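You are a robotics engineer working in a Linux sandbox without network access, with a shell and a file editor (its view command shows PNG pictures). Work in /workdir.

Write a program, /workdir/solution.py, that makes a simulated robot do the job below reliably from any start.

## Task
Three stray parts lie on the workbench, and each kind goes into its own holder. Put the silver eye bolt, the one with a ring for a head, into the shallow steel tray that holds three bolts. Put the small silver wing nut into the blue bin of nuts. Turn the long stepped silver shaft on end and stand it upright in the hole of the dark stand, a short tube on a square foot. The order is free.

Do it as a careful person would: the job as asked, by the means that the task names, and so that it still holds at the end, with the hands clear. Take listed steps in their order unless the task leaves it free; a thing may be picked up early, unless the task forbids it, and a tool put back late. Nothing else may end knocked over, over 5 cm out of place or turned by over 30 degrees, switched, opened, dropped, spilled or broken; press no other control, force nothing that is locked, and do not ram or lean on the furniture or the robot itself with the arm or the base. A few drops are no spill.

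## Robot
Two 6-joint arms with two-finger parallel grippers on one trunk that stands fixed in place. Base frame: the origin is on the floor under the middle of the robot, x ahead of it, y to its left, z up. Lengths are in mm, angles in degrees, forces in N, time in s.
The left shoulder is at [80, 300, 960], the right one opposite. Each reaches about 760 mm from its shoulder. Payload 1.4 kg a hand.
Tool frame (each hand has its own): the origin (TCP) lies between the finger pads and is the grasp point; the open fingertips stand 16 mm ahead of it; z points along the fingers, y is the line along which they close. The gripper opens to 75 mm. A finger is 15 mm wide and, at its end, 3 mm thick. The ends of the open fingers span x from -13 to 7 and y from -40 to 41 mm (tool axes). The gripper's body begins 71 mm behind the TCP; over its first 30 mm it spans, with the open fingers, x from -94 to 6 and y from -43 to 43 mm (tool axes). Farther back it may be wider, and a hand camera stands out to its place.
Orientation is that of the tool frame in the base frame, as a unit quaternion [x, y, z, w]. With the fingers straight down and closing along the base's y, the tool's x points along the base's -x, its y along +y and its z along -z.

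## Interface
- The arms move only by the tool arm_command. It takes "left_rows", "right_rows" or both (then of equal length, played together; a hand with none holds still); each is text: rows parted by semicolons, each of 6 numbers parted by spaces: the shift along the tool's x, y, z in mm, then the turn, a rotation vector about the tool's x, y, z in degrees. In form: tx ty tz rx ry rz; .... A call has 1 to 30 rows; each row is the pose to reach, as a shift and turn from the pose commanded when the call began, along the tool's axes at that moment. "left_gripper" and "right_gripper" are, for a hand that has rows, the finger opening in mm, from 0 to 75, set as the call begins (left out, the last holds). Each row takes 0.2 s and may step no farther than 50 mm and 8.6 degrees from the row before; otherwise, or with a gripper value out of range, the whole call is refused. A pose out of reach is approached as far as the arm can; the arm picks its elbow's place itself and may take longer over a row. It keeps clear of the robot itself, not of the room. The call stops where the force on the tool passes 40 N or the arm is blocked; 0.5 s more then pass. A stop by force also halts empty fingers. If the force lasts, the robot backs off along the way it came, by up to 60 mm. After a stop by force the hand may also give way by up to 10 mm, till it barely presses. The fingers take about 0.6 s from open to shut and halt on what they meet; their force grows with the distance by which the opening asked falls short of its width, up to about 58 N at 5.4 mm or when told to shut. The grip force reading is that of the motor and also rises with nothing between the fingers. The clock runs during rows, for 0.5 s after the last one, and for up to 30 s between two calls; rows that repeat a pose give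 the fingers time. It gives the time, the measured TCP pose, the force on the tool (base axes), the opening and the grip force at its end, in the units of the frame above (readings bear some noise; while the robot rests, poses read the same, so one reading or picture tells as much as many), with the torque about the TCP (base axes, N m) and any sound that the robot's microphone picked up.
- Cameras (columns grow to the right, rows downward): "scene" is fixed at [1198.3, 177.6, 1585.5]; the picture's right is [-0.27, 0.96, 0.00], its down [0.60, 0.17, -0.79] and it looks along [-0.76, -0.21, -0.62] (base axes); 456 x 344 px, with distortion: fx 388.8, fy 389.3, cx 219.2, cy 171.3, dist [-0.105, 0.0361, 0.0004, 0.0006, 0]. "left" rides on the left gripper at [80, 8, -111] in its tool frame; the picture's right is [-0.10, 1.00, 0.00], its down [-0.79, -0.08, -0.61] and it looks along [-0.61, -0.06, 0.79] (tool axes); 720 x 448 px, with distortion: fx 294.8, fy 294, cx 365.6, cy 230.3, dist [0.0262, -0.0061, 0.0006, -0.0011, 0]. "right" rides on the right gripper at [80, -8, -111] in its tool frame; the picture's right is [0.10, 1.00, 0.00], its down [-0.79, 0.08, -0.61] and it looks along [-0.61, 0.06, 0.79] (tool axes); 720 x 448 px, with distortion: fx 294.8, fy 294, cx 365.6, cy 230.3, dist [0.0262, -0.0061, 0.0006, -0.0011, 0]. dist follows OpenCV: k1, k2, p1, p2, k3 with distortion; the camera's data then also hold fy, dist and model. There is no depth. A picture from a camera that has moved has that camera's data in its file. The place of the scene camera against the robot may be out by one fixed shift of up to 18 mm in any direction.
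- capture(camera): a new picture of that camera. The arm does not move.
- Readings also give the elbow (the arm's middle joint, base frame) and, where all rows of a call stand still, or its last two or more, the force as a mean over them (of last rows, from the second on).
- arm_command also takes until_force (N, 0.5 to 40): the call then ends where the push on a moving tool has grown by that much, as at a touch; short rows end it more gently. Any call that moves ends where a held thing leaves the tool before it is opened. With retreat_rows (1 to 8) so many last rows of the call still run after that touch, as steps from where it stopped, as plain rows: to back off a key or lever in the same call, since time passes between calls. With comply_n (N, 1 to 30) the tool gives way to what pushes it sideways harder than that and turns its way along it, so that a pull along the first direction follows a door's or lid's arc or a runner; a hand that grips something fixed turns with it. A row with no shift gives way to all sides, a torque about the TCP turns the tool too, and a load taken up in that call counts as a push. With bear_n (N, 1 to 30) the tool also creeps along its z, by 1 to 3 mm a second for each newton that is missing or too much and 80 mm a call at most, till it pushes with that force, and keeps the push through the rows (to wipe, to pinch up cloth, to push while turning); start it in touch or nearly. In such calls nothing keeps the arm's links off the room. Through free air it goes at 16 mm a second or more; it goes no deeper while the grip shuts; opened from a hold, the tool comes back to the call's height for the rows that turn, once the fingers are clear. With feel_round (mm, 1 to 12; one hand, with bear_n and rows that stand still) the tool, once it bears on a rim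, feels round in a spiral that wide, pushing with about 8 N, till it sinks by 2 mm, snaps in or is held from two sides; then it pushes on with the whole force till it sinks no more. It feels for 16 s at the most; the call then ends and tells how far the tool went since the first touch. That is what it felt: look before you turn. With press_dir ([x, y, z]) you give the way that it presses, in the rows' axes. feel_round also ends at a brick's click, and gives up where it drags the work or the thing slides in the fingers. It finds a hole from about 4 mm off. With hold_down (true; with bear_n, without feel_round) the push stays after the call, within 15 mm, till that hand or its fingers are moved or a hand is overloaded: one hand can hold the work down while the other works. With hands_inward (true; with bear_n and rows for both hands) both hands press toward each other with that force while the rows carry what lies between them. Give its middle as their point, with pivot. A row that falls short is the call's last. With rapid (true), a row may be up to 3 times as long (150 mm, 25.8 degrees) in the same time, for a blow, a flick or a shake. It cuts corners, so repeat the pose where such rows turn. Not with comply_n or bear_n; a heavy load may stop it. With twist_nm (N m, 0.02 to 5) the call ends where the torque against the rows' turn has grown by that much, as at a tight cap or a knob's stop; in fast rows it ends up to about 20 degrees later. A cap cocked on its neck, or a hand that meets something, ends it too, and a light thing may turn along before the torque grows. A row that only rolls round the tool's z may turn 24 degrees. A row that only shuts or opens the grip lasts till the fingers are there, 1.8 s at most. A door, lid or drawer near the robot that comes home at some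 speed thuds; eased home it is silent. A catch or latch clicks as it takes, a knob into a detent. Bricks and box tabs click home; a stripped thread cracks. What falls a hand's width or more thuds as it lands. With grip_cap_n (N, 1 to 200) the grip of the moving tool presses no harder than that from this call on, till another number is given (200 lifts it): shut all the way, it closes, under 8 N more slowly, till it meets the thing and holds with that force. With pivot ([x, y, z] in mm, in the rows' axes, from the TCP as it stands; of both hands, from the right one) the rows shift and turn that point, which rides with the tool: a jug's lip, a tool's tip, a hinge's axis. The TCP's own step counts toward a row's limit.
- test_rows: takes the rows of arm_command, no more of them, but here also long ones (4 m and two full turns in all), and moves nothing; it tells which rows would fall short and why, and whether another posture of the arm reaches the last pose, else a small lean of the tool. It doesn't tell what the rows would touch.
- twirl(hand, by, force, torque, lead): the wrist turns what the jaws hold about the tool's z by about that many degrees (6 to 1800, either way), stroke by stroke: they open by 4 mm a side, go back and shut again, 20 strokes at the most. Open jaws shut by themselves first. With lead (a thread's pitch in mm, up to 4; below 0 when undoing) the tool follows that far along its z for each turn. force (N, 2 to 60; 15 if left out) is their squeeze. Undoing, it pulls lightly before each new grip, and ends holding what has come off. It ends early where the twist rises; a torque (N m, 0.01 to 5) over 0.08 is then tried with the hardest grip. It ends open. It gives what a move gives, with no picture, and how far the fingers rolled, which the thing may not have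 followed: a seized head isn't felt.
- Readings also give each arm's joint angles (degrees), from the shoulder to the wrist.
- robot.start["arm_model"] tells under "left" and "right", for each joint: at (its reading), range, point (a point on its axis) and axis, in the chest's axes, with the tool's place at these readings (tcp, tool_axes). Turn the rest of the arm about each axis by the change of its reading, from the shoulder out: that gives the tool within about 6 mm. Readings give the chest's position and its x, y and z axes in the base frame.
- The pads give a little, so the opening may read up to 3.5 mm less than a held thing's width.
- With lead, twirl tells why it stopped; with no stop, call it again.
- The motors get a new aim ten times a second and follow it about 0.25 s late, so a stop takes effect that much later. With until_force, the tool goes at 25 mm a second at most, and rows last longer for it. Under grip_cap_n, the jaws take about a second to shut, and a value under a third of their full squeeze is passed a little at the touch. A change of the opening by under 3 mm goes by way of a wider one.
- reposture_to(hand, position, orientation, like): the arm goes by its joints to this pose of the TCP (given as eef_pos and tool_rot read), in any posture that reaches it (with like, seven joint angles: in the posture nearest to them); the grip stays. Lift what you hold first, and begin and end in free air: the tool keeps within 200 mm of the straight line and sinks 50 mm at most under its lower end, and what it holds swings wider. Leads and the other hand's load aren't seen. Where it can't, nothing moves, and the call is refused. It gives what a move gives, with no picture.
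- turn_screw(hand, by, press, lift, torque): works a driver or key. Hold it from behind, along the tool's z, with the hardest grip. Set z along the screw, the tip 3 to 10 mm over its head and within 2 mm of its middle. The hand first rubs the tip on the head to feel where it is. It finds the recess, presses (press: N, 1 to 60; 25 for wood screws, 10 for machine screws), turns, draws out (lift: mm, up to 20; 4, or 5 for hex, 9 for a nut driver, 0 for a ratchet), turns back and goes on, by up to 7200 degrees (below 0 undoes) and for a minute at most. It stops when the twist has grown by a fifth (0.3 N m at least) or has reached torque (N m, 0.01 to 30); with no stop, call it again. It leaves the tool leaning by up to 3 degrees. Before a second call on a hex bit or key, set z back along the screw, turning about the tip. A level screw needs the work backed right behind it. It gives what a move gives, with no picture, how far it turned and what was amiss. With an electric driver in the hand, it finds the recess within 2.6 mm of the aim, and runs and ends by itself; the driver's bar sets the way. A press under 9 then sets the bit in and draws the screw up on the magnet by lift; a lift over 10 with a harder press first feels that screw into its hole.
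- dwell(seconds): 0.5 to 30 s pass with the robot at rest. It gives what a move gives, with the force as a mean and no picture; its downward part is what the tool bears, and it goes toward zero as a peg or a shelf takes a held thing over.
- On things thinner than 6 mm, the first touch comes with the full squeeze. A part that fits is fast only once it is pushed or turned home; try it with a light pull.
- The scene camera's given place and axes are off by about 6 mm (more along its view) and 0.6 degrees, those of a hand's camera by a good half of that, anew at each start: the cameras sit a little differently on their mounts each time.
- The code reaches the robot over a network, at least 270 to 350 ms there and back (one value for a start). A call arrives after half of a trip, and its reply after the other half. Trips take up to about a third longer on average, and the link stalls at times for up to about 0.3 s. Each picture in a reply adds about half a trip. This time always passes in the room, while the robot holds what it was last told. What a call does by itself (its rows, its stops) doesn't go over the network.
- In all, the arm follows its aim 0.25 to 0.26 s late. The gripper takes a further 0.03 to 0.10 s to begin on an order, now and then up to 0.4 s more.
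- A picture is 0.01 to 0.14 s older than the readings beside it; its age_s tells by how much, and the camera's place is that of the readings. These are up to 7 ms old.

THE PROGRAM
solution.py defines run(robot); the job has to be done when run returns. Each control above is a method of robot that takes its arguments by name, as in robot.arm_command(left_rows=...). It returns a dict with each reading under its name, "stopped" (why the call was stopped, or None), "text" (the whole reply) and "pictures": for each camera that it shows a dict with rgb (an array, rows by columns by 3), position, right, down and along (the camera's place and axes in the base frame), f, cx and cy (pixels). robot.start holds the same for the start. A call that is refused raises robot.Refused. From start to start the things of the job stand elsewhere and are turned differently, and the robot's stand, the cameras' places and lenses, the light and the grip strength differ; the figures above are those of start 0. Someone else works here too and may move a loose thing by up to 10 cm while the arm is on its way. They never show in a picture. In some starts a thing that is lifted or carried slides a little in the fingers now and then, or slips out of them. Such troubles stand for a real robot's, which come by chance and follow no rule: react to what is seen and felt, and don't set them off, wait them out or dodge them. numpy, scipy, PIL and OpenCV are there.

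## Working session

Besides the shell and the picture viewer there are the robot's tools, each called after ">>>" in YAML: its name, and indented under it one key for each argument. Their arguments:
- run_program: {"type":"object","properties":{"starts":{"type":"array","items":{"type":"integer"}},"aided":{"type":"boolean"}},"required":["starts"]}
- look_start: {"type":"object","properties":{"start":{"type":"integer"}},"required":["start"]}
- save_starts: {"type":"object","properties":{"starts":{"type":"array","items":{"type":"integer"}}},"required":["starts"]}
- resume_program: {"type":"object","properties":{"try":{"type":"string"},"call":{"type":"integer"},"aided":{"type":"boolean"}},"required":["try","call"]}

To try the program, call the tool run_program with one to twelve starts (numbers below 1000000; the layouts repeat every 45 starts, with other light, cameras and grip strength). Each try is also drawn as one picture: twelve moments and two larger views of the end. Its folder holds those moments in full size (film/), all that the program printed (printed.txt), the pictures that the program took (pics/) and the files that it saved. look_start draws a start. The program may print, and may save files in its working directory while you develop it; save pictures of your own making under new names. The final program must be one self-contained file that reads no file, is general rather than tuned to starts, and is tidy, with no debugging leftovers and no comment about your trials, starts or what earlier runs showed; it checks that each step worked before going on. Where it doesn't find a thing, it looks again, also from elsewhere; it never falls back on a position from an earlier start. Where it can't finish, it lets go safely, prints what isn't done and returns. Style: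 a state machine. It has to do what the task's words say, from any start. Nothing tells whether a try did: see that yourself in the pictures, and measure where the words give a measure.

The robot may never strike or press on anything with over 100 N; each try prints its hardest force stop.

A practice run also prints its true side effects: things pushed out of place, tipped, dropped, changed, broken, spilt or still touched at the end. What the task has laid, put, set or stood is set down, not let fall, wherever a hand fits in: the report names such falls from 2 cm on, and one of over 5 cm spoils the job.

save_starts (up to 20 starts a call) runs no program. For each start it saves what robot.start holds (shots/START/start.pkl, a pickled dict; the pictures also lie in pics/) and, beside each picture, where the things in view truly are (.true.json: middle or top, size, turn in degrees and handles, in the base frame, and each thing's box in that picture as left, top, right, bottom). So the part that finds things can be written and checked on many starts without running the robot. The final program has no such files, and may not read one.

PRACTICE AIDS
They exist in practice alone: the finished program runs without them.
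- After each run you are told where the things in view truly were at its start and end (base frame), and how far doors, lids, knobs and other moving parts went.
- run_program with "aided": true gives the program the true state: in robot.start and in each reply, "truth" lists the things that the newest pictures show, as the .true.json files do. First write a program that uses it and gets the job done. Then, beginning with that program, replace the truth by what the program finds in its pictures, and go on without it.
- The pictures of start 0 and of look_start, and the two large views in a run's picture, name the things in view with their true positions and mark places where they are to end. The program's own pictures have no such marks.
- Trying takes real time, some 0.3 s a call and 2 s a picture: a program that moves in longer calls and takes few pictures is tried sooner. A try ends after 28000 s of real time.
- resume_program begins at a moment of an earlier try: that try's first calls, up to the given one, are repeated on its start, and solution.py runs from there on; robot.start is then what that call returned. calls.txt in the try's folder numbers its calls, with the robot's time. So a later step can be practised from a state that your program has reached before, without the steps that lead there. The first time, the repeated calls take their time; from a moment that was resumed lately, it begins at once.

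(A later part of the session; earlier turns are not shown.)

```bash
cd /workdir && cat src/60_motion.py src/65_world.py dev/tail.py
```

```text
# ---------------------------------------------------------------- moving

class Stopped(Exception):
    """The robot refused a move or ended it early."""


class Hand:
    """Drives one soft arm along joint paths, leading it by what a load pulls it down."""

    STIFFNESS = np.radians([80, 80, 80, 10, 10, 10]) * 1000
    FRICTION = np.array([0.25, 0.7, -0.5, -0.45, -0.35, 0.33])
    MOST_SAG, LEAST_ELBOW = 65, 6

    def __init__(self, robot, side):
        self.robot, self.side = robot, side
        self.arm = Arm(robot.start, side)
        self.reply = robot.start
        self.command = self.arm.read(self.reply)
        self.goal = self.q
        self.trim = np.zeros(6)
        self.held, self.weight = None, 0.0

    @property
    def q(self):
        return self.arm.joints(self.arm.read(self.reply))

    @property
    def tool(self):
        return self.arm.true_tool(self.q)

    @property
    def width(self):
        return self.reply[self.side + "_gripper_width"]

    @property
    def balls(self):
        return self.arm.balls(self.tool, self.width)

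    def sag(self, q):
        """Degrees by which each joint gives way to the load."""
        if not self.weight:
            return 0.0
        load = Frame(self.held.centre)
        moved = self.arm.tool(q[..., None, :] + 0.01 * np.eye(6)) @ load
        drop = (self.arm.tool(q) @ load).origin[..., 2:] - moved.origin[..., 2]
        return self.weight * drop / np.radians(0.01) / self.STIFFNESS

    def within_limits(self, q):
        q = with_elbow(q, np.maximum(q[..., 2:3], self.LEAST_ELBOW))
        return np.clip(q, self.arm.limits[:, 0] + 0.5, self.arm.limits[:, 1] - 0.5)

    def play(self, aims, opening=None):
        """Aims at joint vectors in turn: as rows, or one by one where the load's sag would count as a block."""
        aims = self.within_limits(aims)
        poses = self.arm.tool(aims)
        count = np.argmax(np.r_[length(self.arm.tool(aims + self.sag(aims)).origin - poses.origin) > self.MOST_SAG, True])
        for first in range(0, count, 30):
            self.send_rows(poses[first:min(first + 30, count)], opening)
        for pose in poses[count:]:
            if length(self.command.change_to(pose)) > 0.01:
                self.send_pose(pose)

    def send_rows(self, poses, opening):
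        rows = self.command.inverse() @ poses
        text = "; ".join(" ".join(f"{value:.3f}" for value in row) for row in np.c_[rows.origin, spin_of(rows.axes)])
        grip = {} if opening is None else {self.side + "_gripper": float(opening)}
        self.send(self.robot.arm_command, poses[-1], **{self.side + "_rows": text}, **grip)
        if "out of reach" in self.reply["text"]:
            self.send_pose(poses[-1])

    def send_pose(self, pose):
        self.send(self.robot.reposture_to, pose, hand=self.side, position=pose.origin.tolist(),
                  orientation=Rotation.from_matrix(pose.axes).as_quat().tolist(),
                  like=list(self.reply[self.side + "_joint angles"]))

    def send(self, control, command, **arguments):
        try:
            self.reply = control(**arguments)
        except self.robot.Refused as refusal:
            raise Stopped(refusal) from refusal
        self.command = command
        if self.reply["stopped"]:
            raise Stopped(self.reply["stopped"])

    def spaced(self, corners, step):
        """Joint vectors along straight joint moves through the corners, one for each row."""
        rows = []
        for first, second in zip(corners, corners[1:]):
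            tools = self.arm.tool(np.linspace(first, second, 9))
            change = tools[:-1].change_to(tools[1:])
            count = 8 * max(length(change[:, :3]).max() / step, length(change[:, 3:]).max() / min(7, step / 3))
            rows.extend(np.linspace(first, second, int(count) + 2)[1:])
        return np.array(rows)

    def aim(self, q):
        return q + self.trim - self.sag(q)

    def follow(self, path, step=35, opening=None):
        """Moves through joint vectors, about step mm a row."""
        aims = self.spaced([self.arm.joints(self.command), *self.aim(self.spaced([self.goal, *path], step))], step + 5)
        self.goal = path[-1]
        self.play(np.vstack([aims, aims[-1]]), opening)

    def move(self, tools, step=15):
        """Moves through one or more true tool poses."""
        self.follow(self.arm.true_joints(tools).reshape(-1, 6), step)

    def miss(self):
        """Shift and turn from the tool's pose to its goal."""
        return self.arm.tool(self.q).change_to(self.arm.tool(self.goal))

    def steady(self):
        """Waits a moment while the tool reads far above its goal."""
        for _ in range(3):
            if self.miss()[2] > -20:
                break
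            self.fingers(None)

    def correct(self, gain=0.8, share=(1, 1, 1, 0.5, 0.5, 0.5)):
        """Aims further beyond the goal by what the tool misses it."""
        miss = np.clip(self.miss() * share, -20, 20)
        self.trim += gain * (self.arm.joints(self.arm.tool(self.q).nudged(miss)) - self.q)

    def settle(self, tolerance=1.2, tries=4):
        for _ in range(tries):
            if length(self.miss() * (1, 1, 0.4, 0.7, 0.7, 0.7)) < tolerance:
                break
            self.correct()
            self.play(np.tile(self.aim(self.goal), (2, 1)))

    def tremble(self):
        """A dying tremor about the aim, which frees the joints from their friction."""
        self.play(self.aim(self.goal) + np.outer((2.2, -1.9, 1.5, -1.1, 0.6, 0, 0), self.FRICTION))

    def fingers(self, opening):
        self.play(np.tile(self.arm.joints(self.command), (5, 1)), opening)

    def bear(self, weight):
        """Takes up a load's weight or gives it off, without leaving the place."""
        self.weight = weight
        self.follow([self.goal], 20)

    def relax(self):
        """Makes the present pose the goal, so that the arm presses on nothing."""
        self.trim = np.zeros(6)
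        self.goal = self.q
        self.follow([self.goal])

    def resume(self):
        """Takes up the present pose anew after a stop, which leaves the robot's own aim unknown."""
        self.trim, self.goal = np.zeros(6), self.q
        self.send_pose(self.arm.tool(self.within_limits(self.aim(self.goal))))
# ---------------------------------------------------------------- what is where

SHAPES = {"bin": [BIN], "stand": [STAND], "tray": [TRAY], "shaft": [SHAFT], "eye bolt": [BOLT], "wing nut": [NUT, TOPPLED_NUT]}
NEARBY = 220


def apart(first, second):
    """How far two fits of a thing differ, in mm; a turn counts by what it shifts halfway to the thing's end."""
    turned = abs((first.pose.yaw - second.pose.yaw + 45) % 90 - 45)
    return length(first.centre - second.centre) + 0.5 * first.shape.reach * np.radians(turned)


class World:
    """Takes the pictures and keeps track of the things in them."""

    def __init__(self, robot, hands):
        self.robot, self.hands = robot, hands
        picture = robot.start["pictures"]["scene"]
        scene = View(picture, camera_frame(picture), robot_balls=[hand.balls for hand in hands])
        self.calibration = Calibration([hand.arm for hand in hands], scene)
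        self.things, self.inside = {}, {"tray": [], "bin": []}
        self.lost, self.found_in = {}, {}
        self.views, self.bench = [], None

    def look(self, hand=None, calibrate=True):
        """A new picture from a hand or else from the scene camera."""
        name = hand.side if hand else "scene"
        picture = self.robot.capture(camera=name)["pictures"][name]
        balls = [each.balls for each in self.hands]
        if hand:
            view = View(picture, hand.tool @ hand.arm.seat(), hand.arm, hand.q, balls)
            if calibrate:
                self.calibration.add(view, hand.width > OPEN - 1)
        else:
            view = View(picture, self.calibration.scene.camera, robot_balls=balls)
        self.views.append(view)
        for old in self.views:
            if not old.tied:
                old.camera = old.arm.true_tool(old.q) @ old.arm.seat() if old.arm else self.calibration.scene.camera
        return view

    def keep(self, name, thing):
        """Notes a thing's place, and the scene camera's last picture to compare later ones with."""
        self.things[name] = thing
        self.found_in[name] = [view for view in self.views if view.arm is None][-1]
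        self.lost.pop(name, None)

    def lose(self, name):
        """Forgets a thing's place, but not how high it reaches."""
        middles, radii = self.things.pop(name, Thing(SHAPES[name][0], on_bench(0, 0, 0))).balls
        self.lost[name] = (middles[:, 2] + radii).max()

    def others(self, name):
        return [thing for key, thing in self.things.items() if key != name]

    def obstacles(self, without=None, moved=None):
        """All things with what lies in them, one left out by name or one at another place."""
        things = {**self.things, **({moved.shape.name: moved} if moved else {})}
        inside = [thing.at(things[box].pose) for box in self.inside if box in things for thing in self.inside[box]]
        return [thing for name, thing in things.items() if name != without] + inside

    def search(self, name, views, around=None):
        """Looks for a thing in these views, around a place or all over the bench; True if it is found."""
        area = SEARCHED if around is None else np.repeat(around[:2], 2) + (-NEARBY, NEARBY, -NEARBY, NEARBY)
        thing = find(SHAPES[name], views, self.others(name), area, self.bench)
        log("search", name, thing)
        if thing is not None:
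            self.keep(name, thing)
        return thing is not None

    def refit(self, name, *more):
        thing = self.things[name]
        views = sorted({*thing.views, *more}, key=lambda view: length(view.camera.origin - thing.centre))
        self.things[name] = fit(thing, views[:5], self.others(name), (1, 2))

    def confirm(self, name, view):
        """Whether a hand's view shows a thing at its known place; None if it does not show that place."""
        if contour(self.things[name], view, self.others(name))[2] < 0.4:
            return None
        self.refit(name)
        known = self.things[name]
        seen = fit(known, [view], self.others(name))
        log("confirm", name, known, seen, apart(known, seen))
        if seen.match < 0.8 * known.shape.least_match or apart(known, seen) > 6:
            return False
        self.refit(name, view)
        return True

    def unmoved(self, name, view):
        """Whether a view of the scene camera shows a holder just as the one in which it was found; None if it is hidden."""
        before, now = (fit(self.things[name], [each], self.others(name)) for each in (self.found_in[name], view))
        log("unmoved", name, before, now, apart(before, now))
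        return now.match > 0.6 * before.match and apart(before, now) < 8 if before.views and now.views else None

    def in_place(self, name, view):
        """Whether a thing has not been moved, going by a hand's view; for a holder the scene camera is asked first."""
        verdict = self.unmoved(name, self.look()) if name in HOLDERS.values() else None
        return (self.confirm(name, view) if verdict is None else verdict) is not False

    def lies_in(self, name, box, views):
        """Whether the views show a part on the floor of a box, apart from what lay there before."""
        before = [thing.at(self.things[box].pose) for thing in self.inside[box]]
        found = [thing for shape in SHAPES[name] for thing in scan(shape, self.things[box], views, 5)]
        log("lies in", *found[:4])
        return any(thing.match > 0.24 and all(length(thing.centre - other.centre) > 9 for other in before) for thing in found)

    def list_contents(self, name):
        box = self.things[name]
        self.inside[name] = [thing.at(box.pose.inverse()) for thing in contents(box, box.views)]


import sys, os, io, pickle, traceback; sys.path.insert(0,'/workdir/dev')
from proxy import Proxy
CONFIG={}; exec(open('/workdir/dev/config.py').read(),CONFIG)
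def show(a):
    if isinstance(a,Thing): return f"<{a.centre[0]:.1f} {a.centre[1]:.1f} {a.centre[2]:.0f} y{a.pose.yaw:.0f} m{a.match:.2f} v{len(a.views)}>"
    if isinstance(a,(float,np.floating)): return f"{a:.2f}"
    return a
def named():
    G=globals(); d={k:v for k,v in G.items() if isinstance(v,(Shape,Pinch)) or (isinstance(v,type) and v.__module__==Job.__module__)}
    d.update({'P:'+k:v for k,v in PINCHES.items()}); d['PROXY']=PROXY; return d
def checkpoint(job,state):
    ids={id(v):k for k,v in named().items()}; os.makedirs('ck',exist_ok=True)
    big={id(getattr(v,a)):a for v in job.world.views+job.world.calibration.views for a in ('rgb','depth','wood')}
    class P(pickle.Pickler):
        def persistent_id(s,o):
            if id(o) in big:
                f=os.path.abspath(f'ck/a{id(o)}.npz')
                if not os.path.exists(f): np.savez_compressed(f,o)
                return f
            return ids.get(id(o))
    with open(f'ck/{PROXY.count():03d}_{state}.pkl','wb') as f: P(f).dump((job,state))
def restore(path):
    d=named()
    class U(pickle.Unpickler):
        def persistent_load(s,k): return np.load(k)['arr_0'] if k.startswith('/') else d[k]
    return U(open(path,'rb')).load()
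def log(*a):
    PROXY.note('>',*map(show,a))
    if a[0]=='STATE':
        if a[1]==CONFIG.get('STOP') and PROXY.count()>PROXY.base: raise KeyboardInterrupt
        if a[1] not in('survey','rise'): checkpoint(JOB,a[1])
    if 'hook' in CONFIG: CONFIG['hook'](globals(),*a)
def run(robot):
    global PROXY,JOB
    PROXY=Proxy(robot)
    try:
        if CONFIG.get('RESUME'):
            PROXY.base=int(os.path.basename(CONFIG['RESUME'])[:3]); JOB,state=restore(CONFIG['RESUME']); JOB.rise=getattr(JOB,CONFIG.get('STATE') or state)
            for h in JOB.hands: h.reply=robot.start
        else:
            JOB=Job(PROXY)
            if CONFIG.get('ORDER'): JOB.waiting=list(CONFIG['ORDER'])
        if 'before' in CONFIG: CONFIG['before'](globals())
        JOB.run()
    except KeyboardInterrupt: pass
    except Exception: PROXY.note(traceback.format_exc()); raise
    finally: PROXY.save()
```

```bash
cd /workdir && sed -n 1,300p src/70_job.py
```

```text
# ---------------------------------------------------------------- the job

SURVEY = ((440, 300, 32, 0), (440, 130, 34, 0), (540, 140, 42, -70), (560, 260, 42, 80))
PARKED = (380, 330, 25, 0)
MOST_PLANS, MOST_FAULTS, MOST_STOPS = 9, 5, 15
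DRAW, DRAW_TURN = 33, 19
HANGING_MATCH = 0.16


@dataclass(eq=False)
class Move:
    """One use of a hand: its grip on a thing, then the place in the holder or the shift over the bench."""
    choice: np.ndarray
    cost: float
    hand: Hand
    pinch: Pinch
    name: str
    to_holder: bool = False


class Job:
    """The state machine: each state is a method that returns the next state.

    A part goes through plan, approach, grasp and lift, and then through carry, lay and check_box
    or through raise_shaft, sight, align, insert, stand and check_stand. Where that is out of
    reach, drag or set_aside first bring the part or its bin to a better place.
    """

    def __init__(self, robot):
        self.hands = [Hand(robot, side) for side in SIDES]
        self.world = World(robot, self.hands)
        self.waiting, self.undone = ["eye bolt", "wing nut", "shaft"], []
        self.put_off, self.drawn = set(), set()
        self.part = self.holder = self.move = self.hand = None
        self.source = self.target = self.place = self.spot = self.way = None
        self.plans = self.faults = self.stops = 0
        self.sights, self.stations = [], []
        self.after_stop = self.survey

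    def run(self):
        state = self.rise
        while state is not None:
            log("STATE", state.__name__, self.part)
            try:
                state = state()
            except Stopped as reason:
                print(f"A move was stopped: {reason}")
                self.stops += 1
                state = self.recover if self.stops < MOST_STOPS else self.abandon if self.stops < 2 * MOST_STOPS else None
        self.undone += [f"the {part} is not in the {HOLDERS[part]}: the arms kept being stopped"
                        for part in [self.part, *self.waiting] if part]
        print("Not done: " + "; ".join(self.undone) if self.undone else "All three parts are in their holders.")

    # ------------------------------------------------------------ moving and looking

    def partner(self, hand):
        return self.hands[hand is self.hands[0]]

    def planner(self, hand, without=None, moved=None):
        """A planner for a hand, whose partner will be parked unless it holds something."""
        partner = self.partner(hand)
        balls = partner.arm.balls(partner.tool if partner.held else self.post(partner, *PARKED), OPEN)
        return Planner(hand.arm, self.world.obstacles(without, moved), balls, max([BENCH, *self.world.lost.values()]))

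    def post(self, hand, x, y, tilt, roll):
        """A pose high over the bench, given for the left hand and mirrored for the right."""
        mirror = 1 if hand.side == "left" else -1
        place = np.array([x, y * mirror, BENCH + 220])
        heading = np.degrees(np.arctan2(*(place - hand.arm.base)[1::-1]))
        return Frame(place, attitude(heading, tilt) @ turn(2, roll * mirror))

    def go(self, hand, tool, opening):
        path = self.planner(hand).route(hand.goal, hand.arm.true_joints(tool), max(hand.width, opening or 0), hand.held)
        hand.trim = np.zeros(6)
        hand.follow(path, 20 if hand.held else 35, opening)

    def park(self, hand):
        tool = self.post(hand, *PARKED)
        if length(hand.tool.origin - tool.origin) > 40:
            self.go(hand, tool, None if hand.held else OPEN)

    def travel(self, hand, tool, opening=None):
        if self.partner(hand).held is None:
            self.park(self.partner(hand))
        self.go(hand, tool, opening)

    def back_off(self, hand, height=70):
        hand.move(self.planner(hand).way_out(hand.tool, hand.width, hand.held, height)[1:])

    def descend(self, hand, way):
        """Goes down a way in stages, settles over its end and touches down; gives by how much it stays too high."""
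        rise = way.origin[1, 2] - way.origin[0, 2]
        near = way[0].nudged(way[0].change_to(way[1]) * 12 / rise) if rise > 12 else way[2]
        hand.move(way[-2:3:-1])
        hand.correct()
        hand.move(way[3:1:-1])
        hand.correct()
        hand.move(near, 10)
        hand.settle()
        log("near", hand.miss())
        for push in (2, 7, 12):
            hand.move(raised(way[0], -push), 5)
            high = hand.tool.origin[2] - way.origin[0, 2]
            log("touch", push, high, hand.miss())
            if high < 1.5:
                break
        return high

    def release(self, opening):
        """Eases the grip first, so that the fingers flick nothing away."""
        self.hand.fingers(self.hand.width + 4)
        self.hand.held = None
        self.hand.fingers(opening)

    def holds(self):
        return self.hand.held is not None and self.move.pinch.widths[0] < self.hand.width < self.move.pinch.widths[1]

    def peek(self, points, distance, slope, earlier=()):
        """A new view of some points, by whichever free hand gets the best one."""
        options = [(*self.planner(hand).viewpoint(points, distance, slope, earlier), hand)
                   for hand in self.hands if hand.held is None]
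        tool, cost, hand = min(options, key=lambda option: option[1] + length(option[0].origin - option[2].tool.origin) / 400)
        log("peek", hand.side, tool.origin, cost)
        if cost > HOPELESS:
            return self.world.look()
        self.travel(hand, tool, OPEN)
        return self.world.look(hand)

    def tour(self):
        """Pictures of the whole bench from the free hands and the scene camera."""
        views = []
        for hand in self.hands:
            if hand.held is None:
                for place in SURVEY:
                    self.travel(hand, self.post(hand, *place), OPEN)
                    views.append(self.world.look(hand))
                self.park(hand)
        return views + [self.world.look()]

    def relocate(self, name, around, views=()):
        """Finds a thing that is not where it was, first nearby and then all over the bench; True if it is found."""
        self.world.lose(name)
        for hand in self.hands:
            if hand.held:
                self.park(hand)
        views = [*views, self.world.look()]
        ring = np.r_[around[:2], BENCH + 5] + level_ring(0, 0, 60)[::6]
        for attempt in range(3):
            views.append(self.peek(ring, 280, 60, views))
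            if attempt and self.world.search(name, views, around):
                return True
        return self.world.search(name, self.tour())

    # ------------------------------------------------------------ choosing a move

    def direct_move(self):
        part, holder = self.world.things[self.part], self.world.things[self.holder]
        moves = [Move(*self.planner(hand, self.part).job(part, holder), hand, PINCHES[self.part], self.part, True)
                 for hand in self.hands]
        return min(moves, key=lambda move: move.cost)

    def shift_move(self, direct):
        """A move that brings the part to where a hand can take it to its holder, if that beats the direct move."""
        part, holder = self.world.things[self.part], self.world.things[self.holder]
        planners = {hand: self.planner(hand, self.part) for hand in self.hands}
        ideals = {planner: planner.ideals(part, holder) for planner in planners.values()}
        taker = min(ideals, key=lambda planner: min(cost for grip, cost in ideals[planner])
                    + length(part.centre - planner.arm.base) * (1 + part.shape.weight) / 400)
        moves = [Move(*planners[hand].shift(part, pinch, taker, ideals[taker], self.world.bench), hand, pinch, self.part)
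                 for hand in self.hands for pinch in SHIFT_PINCHES[self.part]]
        move = min(moves, key=lambda move: move.cost)
        log("shift", move.hand.side, move.choice, move.cost)
        if move.cost > HOPELESS:
            return direct
        afterwards = taker.job(Thing(part.shape, slide(part.pose, move.choice[REST])), holder)[1]
        return move if move.cost + afterwards + 1 < direct.cost else direct

    def draw_move(self):
        """A move that draws the holder a little nearer, where no hand can reach down into it; or None."""
        part, box = self.world.things[self.part], self.world.things[self.holder]
        pinch = PINCHES[self.part]
        held = grip_poses(part, pinch, np.array(pinch.ideals[0], float))[1]

        def laying(hand, shift):
            there = Thing(box.shape, slide(box.pose, shift))
            return self.planner(hand, self.part, there).place(held, there)[1]

        now, hand = min(((laying(hand, np.zeros(3)), hand) for hand in self.hands), key=lambda pair: pair[0])
        if now < 5:
            return None
        toward = (hand.arm.base - box.centre) * (1, 1, 0)
        moves = []
        for shift in toward * DRAW / length(toward) + np.outer((-DRAW_TURN, 0, DRAW_TURN), UP):
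            choice, cost, pinch = min(((*self.planner(hand, self.holder).draw(box, pinch, shift), pinch)
                                       for pinch in SHIFT_PINCHES[self.holder]), key=lambda option: option[1])
            moves.append(Move(choice, laying(hand, shift) + cost / 2 + abs(shift[2]) / 20, hand, pinch, self.holder))
        move = min(moves, key=lambda move: move.cost)
        log("draw", now, move.choice, move.cost)
        return move if move.cost + 2 < now else None

    # ------------------------------------------------------------ states: survey and plan

    def rise(self):
        for hand in self.hands:
            hand.move(Frame(hand.tool.origin + (-40, 0, 110), hand.tool.axes @ turn(1, -6)), 35)
        return self.survey

    def survey(self):
        views = self.tour()
        for name in SHAPES:
            if not self.world.search(name, views):
                self.relocate(name, np.array([620.0, 0.0]))
        for name in self.world.inside:
            if name in self.world.things:
                self.world.list_contents(name)
        self.world.bench = Bench(views, self.world.things.values())
        return self.choose

    def choose(self):
        self.part, self.plans = self.waiting.pop(0) if self.waiting else None, 0
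        self.holder = HOLDERS.get(self.part)
        return self.plan if self.part else self.finish

    def give_up(self, reason):
        self.undone.append(f"the {self.part} is not in the {self.holder}: {reason}")
        return self.choose

    def plan(self):
        """Checks that the holders stand where they did, and chooses the next move."""
        self.after_stop = self.plan
        self.plans += 1
        if self.plans > MOST_PLANS:
            return self.give_up("too many tries failed")
        view = self.world.look()
        for name in HOLDERS.values():
            if name in self.world.things and self.world.unmoved(name, view) is False:
                self.relocate(name, self.world.things[name].centre)
        for name in (self.part, self.holder):
            if name not in self.world.things:
                return self.give_up(f"the {name} was not found")
        move = self.draw_move() if self.holder in SHIFT_PINCHES and self.holder not in self.drawn else None
        self.drawn.add(self.holder)
        if move is None:
            move = self.direct_move()
            log("direct", move.hand.side, move.choice, move.cost)
            if move.cost > SOUND:
                move = self.shift_move(move)
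        if move.cost > 2 * SOUND and self.waiting and self.part not in self.put_off:
            self.put_off.add(self.part)
            self.waiting.append(self.part)
            return self.choose
        if move.cost > HOPELESS:
            return self.give_up("no hand can get at it")
        self.move, self.hand, self.faults = move, move.hand, 0
        return self.approach

    # ------------------------------------------------------------ states: taking and shifting

    def way_to_grip(self):
        move = self.move
        tool, held = grip_poses(self.world.things[move.name], move.pinch, move.choice[GRIP])[:2]
        return self.planner(self.hand, move.name).way_out(tool, move.pinch.opening, None, 60), held

    def approach(self):
        """Hovers over the thing and makes sure that it still lies there."""
        name = self.move.name
        self.travel(self.hand, self.way_to_grip()[0][-1], OPEN)
        view = self.world.look(self.hand)
        if not self.world.in_place(name, view):
            self.relocate(name, self.world.things[name].centre, [view])
            return self.plan
        return self.grasp

    def grasp(self):
        hand, move = self.hand, self.move
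        self.way, held = self.way_to_grip()
        self.source, self.spot = self.world.things[move.name].pose, self.world.things[move.name].centre
        self.after_stop = self.look_for
        hand.follow([hand.arm.true_joints(self.way[-1])], opening=move.pinch.opening)
        if self.descend(hand, self.way) < 5:
            hand.fingers(0)
            hand.held = held
            log("width", hand.width)
            if self.holds():
                del self.world.things[move.name]
                self.place = move.choice[REST] if move.to_holder else None
                self.target = None if move.to_holder else slide(self.source, move.choice[REST])
                return self.drag if held.shape in (SHAFT, BIN) and not move.to_holder else self.lift
            self.release(move.pinch.opening)
        hand.move(self.way)
        return self.look_for

    def drag(self):
        """Slides the shaft or the bin over the bench to its better place."""
        hand = self.hand
        hand.bear(hand.held.shape.weight / 3)
        hand.move(self.target @ hand.held.pose.inverse(), 5)
        for _ in range(6):
            hand.steady()
            log("drag", hand.miss())
```

```bash
cd /workdir && sed -n 300,600p src/70_job.py
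```

```text
            log("drag", hand.miss())
            if length(hand.miss()[:2]) < 3:
                break
            hand.correct(0.7, (1, 1, 0, 0, 0, 0.5))
            hand.follow([hand.goal], 5)
        hand.steady()
        return self.let_lie

    def lift(self):
        hand = self.hand
        if hand.held.shape.weight:
            hand.bear(hand.held.shape.weight)
        hand.move(self.way[1:], 10)
        if not self.holds():
            return self.recover
        return self.set_aside if not self.move.to_holder else self.raise_shaft if self.holder == "stand" else self.carry

    def set_aside(self):
        hand = self.hand
        way = self.planner(hand).way_out(self.target @ hand.held.pose.inverse(), self.move.pinch.opening, hand.held, 60)
        self.travel(hand, way[-1])
        if not self.holds():
            return self.recover
        self.descend(hand, way)
        if hand.weight:
            hand.bear(0.0)
        return self.let_lie

    def put_back(self):
        self.target = self.source
        return self.set_aside

    def let_lie(self):
        """Lets go of a thing that rests on the bench and looks where it lies."""
        hand, name = self.hand, self.move.name
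        thing = hand.held.at(hand.tool)
        thing.pose = on_bench(*thing.centre[:2], thing.pose.yaw) @ Frame(np.multiply(thing.shape.centre, (-1, -1, 0)))
        self.spot, hand.weight = thing.centre, 0.0
        hand.relax()
        self.release(self.move.pinch.opening)
        self.back_off(hand)
        self.world.things[name] = thing
        views = [self.world.look(hand)]
        views.append(self.peek(thing.balls[0][::4], 170 + thing.shape.reach, 60, views))
        views.append(self.world.look())
        self.world.keep(name, fit(thing, views, self.world.others(name)))
        log("lies", self.world.things[name])
        if self.world.things[name].match < thing.shape.least_match:
            self.relocate(name, self.spot, views)
        return self.plan

    # ------------------------------------------------------------ states: into the tray or the bin

    def way_to_box(self):
        hand, box = self.hand, self.world.things[self.holder]
        planner = self.planner(hand)
        self.place, cost = planner.place(hand.held, box, self.place)
        if cost > SOUND:
            self.place, cost = min((self.place, cost), planner.place(hand.held, box), key=lambda place: place[1])
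        log("place", self.place, cost)
        tool = planner.placing(hand.held, box, self.place[None])[0][0]
        top = box.balls[0][:, 2].max() + 35
        return planner.way_out(tool, self.move.pinch.loose, hand.held, max(top - lowest_tip(tool, 0), 45)), cost

    def carry(self):
        """Brings the part over its box and makes sure of both."""
        hand = self.hand
        way, cost = self.way_to_box()
        if cost > HOPELESS:
            return self.put_back
        self.travel(hand, way[-1])
        view = self.world.look(hand)
        if not self.holds():
            return self.recover
        if not self.world.in_place(self.holder, view):
            self.place = None
            found = self.relocate(self.holder, self.world.things[self.holder].centre, [view])
            return self.again(self.carry) if found else self.put_back
        return self.lay

    def lay(self):
        hand, box = self.hand, self.world.things[self.holder]
        way = self.way_to_box()[0]
        hand.move(way[-1])
        high = self.descend(hand, way)
        part = hand.held.at(hand.tool)
        drop = part.centre[2] - part.shape.centre[2] - BENCH - box.shape.floor[2]
        log("drop", drop)
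        if drop > 46 or (high > 9 and drop > 18 + 12 * self.faults):
            hand.move(way[1:])
            self.world.inside[self.holder].append(Thing(HEX_NUT, box.pose.inverse() @ Frame(part.centre - drop * UP)))
            self.place = None
            return self.again(self.carry)
        self.spot, self.after_stop = part.centre, self.check_box
        self.release(self.move.pinch.loose)
        hand.move(way[1:], 10)
        return self.check_box

    def check_box(self):
        """Looks into the box for the part, from one side after another."""
        box, views = self.world.things[self.holder], []
        local = box.pose.inverse().place(self.spot[None])[0]
        spot = box.pose.place(np.r_[np.clip(local[:2], 25 - box.shape.floor[:2], box.shape.floor[:2] - 25), 10][None])[0]
        for radius in (15, 25, 40):
            views.append(self.peek(spot + level_ring(0, 0, radius)[::8], 170 + radius, 70, views))
            if self.world.lies_in(self.part, self.holder, views):
                return self.choose
        return self.plan if self.relocate(self.part, spot, views) else self.give_up("it was not seen there")

    # ------------------------------------------------------------ states: into the stand

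    def shaft_tool(self, height):
        """The tool's pose with the shaft upright at a height over the bottom of the hole."""
        heading, rest, lean = seating(self.place)
        return upright(self.world.things["stand"], heading, height, lean) @ self.hand.held.pose.inverse()

    def foot(self):
        """Where the held shaft's round end is, from the middle of the hole's bottom."""
        shaft = self.hand.held.at(self.hand.tool)
        return (shaft.pose @ SHAFT_FOOT).origin - self.world.things["stand"].pose.origin - HOLE_BOTTOM * UP

    def reaches_stand(self):
        self.place, cost = self.planner(self.hand).place(self.hand.held, self.world.things["stand"])
        log("stand", self.place, cost)
        return cost < HOPELESS

    def side_views(self, views):
        """These views and a new one of the scene camera, all anchored on the stand."""
        return [anchored(view, self.world.things["stand"]) for view in (*views, self.world.look())]

    def raise_shaft(self):
        """Turns the shaft on end over the stand."""
        hand = self.hand
        if not self.reaches_stand():
            return self.put_back
        self.travel(hand, self.shaft_tool(HOLE_DEPTH + 35))
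        hand.correct(share=np.ones(6))
        hand.move(self.shaft_tool(HOLE_DEPTH + 20))
        hand.settle(2, 3)
        self.sights = []
        return self.sight if self.holds() else self.recover

    def sight(self):
        """Looks from two sides with the other hand, to see the stand and how the shaft now hangs in the grip."""
        hand, stand = self.hand, self.world.things["stand"]
        self.stations = []
        for _ in range(2):
            self.sights.append(self.peek(stand.pose.origin + np.outer((52, 75, 100, 130), UP), 230, 25, self.sights[-3:]))
            self.stations.append(self.partner(hand).tool)
        views = self.sights[-2:]
        if not any([self.world.confirm("stand", view) for view in views]):
            return self.again(self.raise_shaft) if self.relocate("stand", stand.centre, views) else self.put_back
        views = self.side_views(views)
        seen = fit_upright(fit_held(hand.held, hand.tool, views[:2], (-16, 0, 16), np.arange(-40, 41, 10)), views)
        log("hanging", seen.match, hand.held.at(hand.tool).pose.change_to(seen.pose))
        if seen.match < HANGING_MATCH:
            return self.again(self.sight)
        hand.held = seen.at(hand.tool.inverse())
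        return self.align if self.reaches_stand() else self.put_back

    def align(self):
        """Brings the shaft in line with the hole, till the views from both sides show it there."""
        hand, helper = self.hand, self.partner(self.hand)
        for _ in range(4):
            if self.planner(hand).strain(self.shaft_tool(HOLE_DEPTH)) > 6 and not self.reaches_stand():
                return self.put_back
            hand.move(self.shaft_tool(HOLE_DEPTH + 8), 8)
            hand.settle(1.0, 5)
            views = []
            for station in sorted(self.stations, key=lambda station: length(station.origin - helper.tool.origin)):
                self.travel(helper, station)
                views.append(self.world.look(helper, calibrate=False))
            seen = fit_upright(hand.held.at(hand.tool), self.side_views(views))
            log("over", hand.miss(), seen.match, hand.held.at(hand.tool).pose.change_to(seen.pose))
            if seen.match < HANGING_MATCH:
                return self.again(self.sight)
            hand.held = seen.at(hand.tool.inverse())
            log("foot", self.foot())
            if length(self.foot()[:2]) < 1.2:
                break
        return self.insert

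    def insert(self):
        """Lets the shaft sink under a part of its own weight; if it stays on the rim, it is lifted again."""
        hand = self.hand
        self.park(self.partner(hand))
        hand.move(self.shaft_tool(HOLE_DEPTH - 4), 6)
        hand.bear(SHAFT.weight - 1.3)
        log("enter", self.foot())
        if self.foot()[2] > HOLE_DEPTH - 7:
            hand.tremble()
            log("tremble", self.foot())
        hand.weight = SHAFT.weight
        if self.foot()[2] < HOLE_DEPTH - 7:
            rest = seating(self.place)[1]
            hand.move(self.shaft_tool(rest - 2), 6)
            for _ in range(4):
                log("down", self.foot())
                if self.foot()[2] < rest + 2:
                    break
                hand.correct(0.8, (0, 0, 1, 0, 0, 0))
                hand.follow([hand.goal], 6)
            if self.foot()[2] < min(max(rest, MOST_SLIDE) + 6 + 3 * self.faults, 29):
                return self.stand
        hand.move(self.shaft_tool(HOLE_DEPTH + 15), 8)
        hand.settle(2, 2)
        return self.again(self.align)

    def stand(self):
        """Lets go of the shaft in the hole, after resting it on the bottom where the hand can go that low."""
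        hand = self.hand
        if seating(self.place)[1] < 5:
            hand.bear(0.0)
            hand.relax()
            log("borne", self.foot())
        self.world.things["shaft"] = Thing(SHAFT, upright(self.world.things["stand"], 0.0, 0.0))
        self.after_stop, hand.held, hand.weight = self.check_stand, None, 0.0
        hand.fingers(OPEN)
        hand.relax()
        hand.move(hand.tool.shifted(hand.tool.axes[:, 2] * (-60, -60, 0) + 10 * UP), 12)
        return self.check_stand

    def check_stand(self):
        """Looks whether the shaft stands upright on the bottom of the hole."""
        guess, views = self.world.things["shaft"], []
        self.park(self.hand)
        for _ in range(3):
            views.append(self.peek(guess.balls[0][::4], 300, 30, views))
            seen = fit_upright(guess, self.side_views(views))
            off = (guess.pose @ SHAFT_FOOT).change_to(seen.pose @ SHAFT_FOOT)
            log("standing", seen.match, off)
            if seen.match > HANGING_MATCH and length(off[:3]) < 7 and length(off[3:]) < 6:
                return self.choose
        return self.plan if self.relocate("shaft", guess.centre, views) else self.give_up("it was not seen there")

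    # ------------------------------------------------------------ states: troubles and the end

    def again(self, state):
        """Another try with the part in hand; after too many it is put back and gripped anew."""
        self.faults += 1
        return state if self.faults <= MOST_FAULTS else self.put_back

    def recover(self):
        """Steadies the arms after a stop or a slip; what is still held is put back."""
        if self.hand is not None and self.hand.held is not None and not self.holds():
            self.spot, self.hand.held, self.hand.weight = self.hand.tool.origin, None, 0.0
        for hand in self.hands:
            hand.resume()
        if self.hand is not None and self.hand.held is not None:
            thing = self.hand.held.at(self.hand.tool)
            if thing.centre[2] - thing.shape.centre[2] < BENCH + 8:
                return self.let_lie
            self.back_off(self.hand, 50)
            return self.put_back
        for hand in self.hands:
            if hand.tool.origin[2] < BENCH + 150:
                hand.fingers(min(hand.width + 15, OPEN))
                self.back_off(hand)
        return self.after_stop

    def look_for(self):
        """Looks for the thing of the last move on the bench, and then for a part in its box."""
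        name = self.move.name
        found = self.relocate(name, self.spot)
        return self.check_box if not found and name == self.part and self.holder in self.world.inside else self.plan

    def abandon(self):
        """Lowers what is still held as far as it goes and lets go of it."""
        for hand in self.hands:
            hand.resume()
            if hand.held is not None:
                if self.stops == MOST_STOPS:
                    hand.move(raised(hand.tool, BENCH - hand.held.at(hand.tool).balls[0][:, 2].min()), 8)
                hand.bear(0.0)
                self.release(OPEN)

    def finish(self):
        self.after_stop = self.finish
        for hand in self.hands:
            self.park(hand)


def run(robot):
    Job(robot).run()
```

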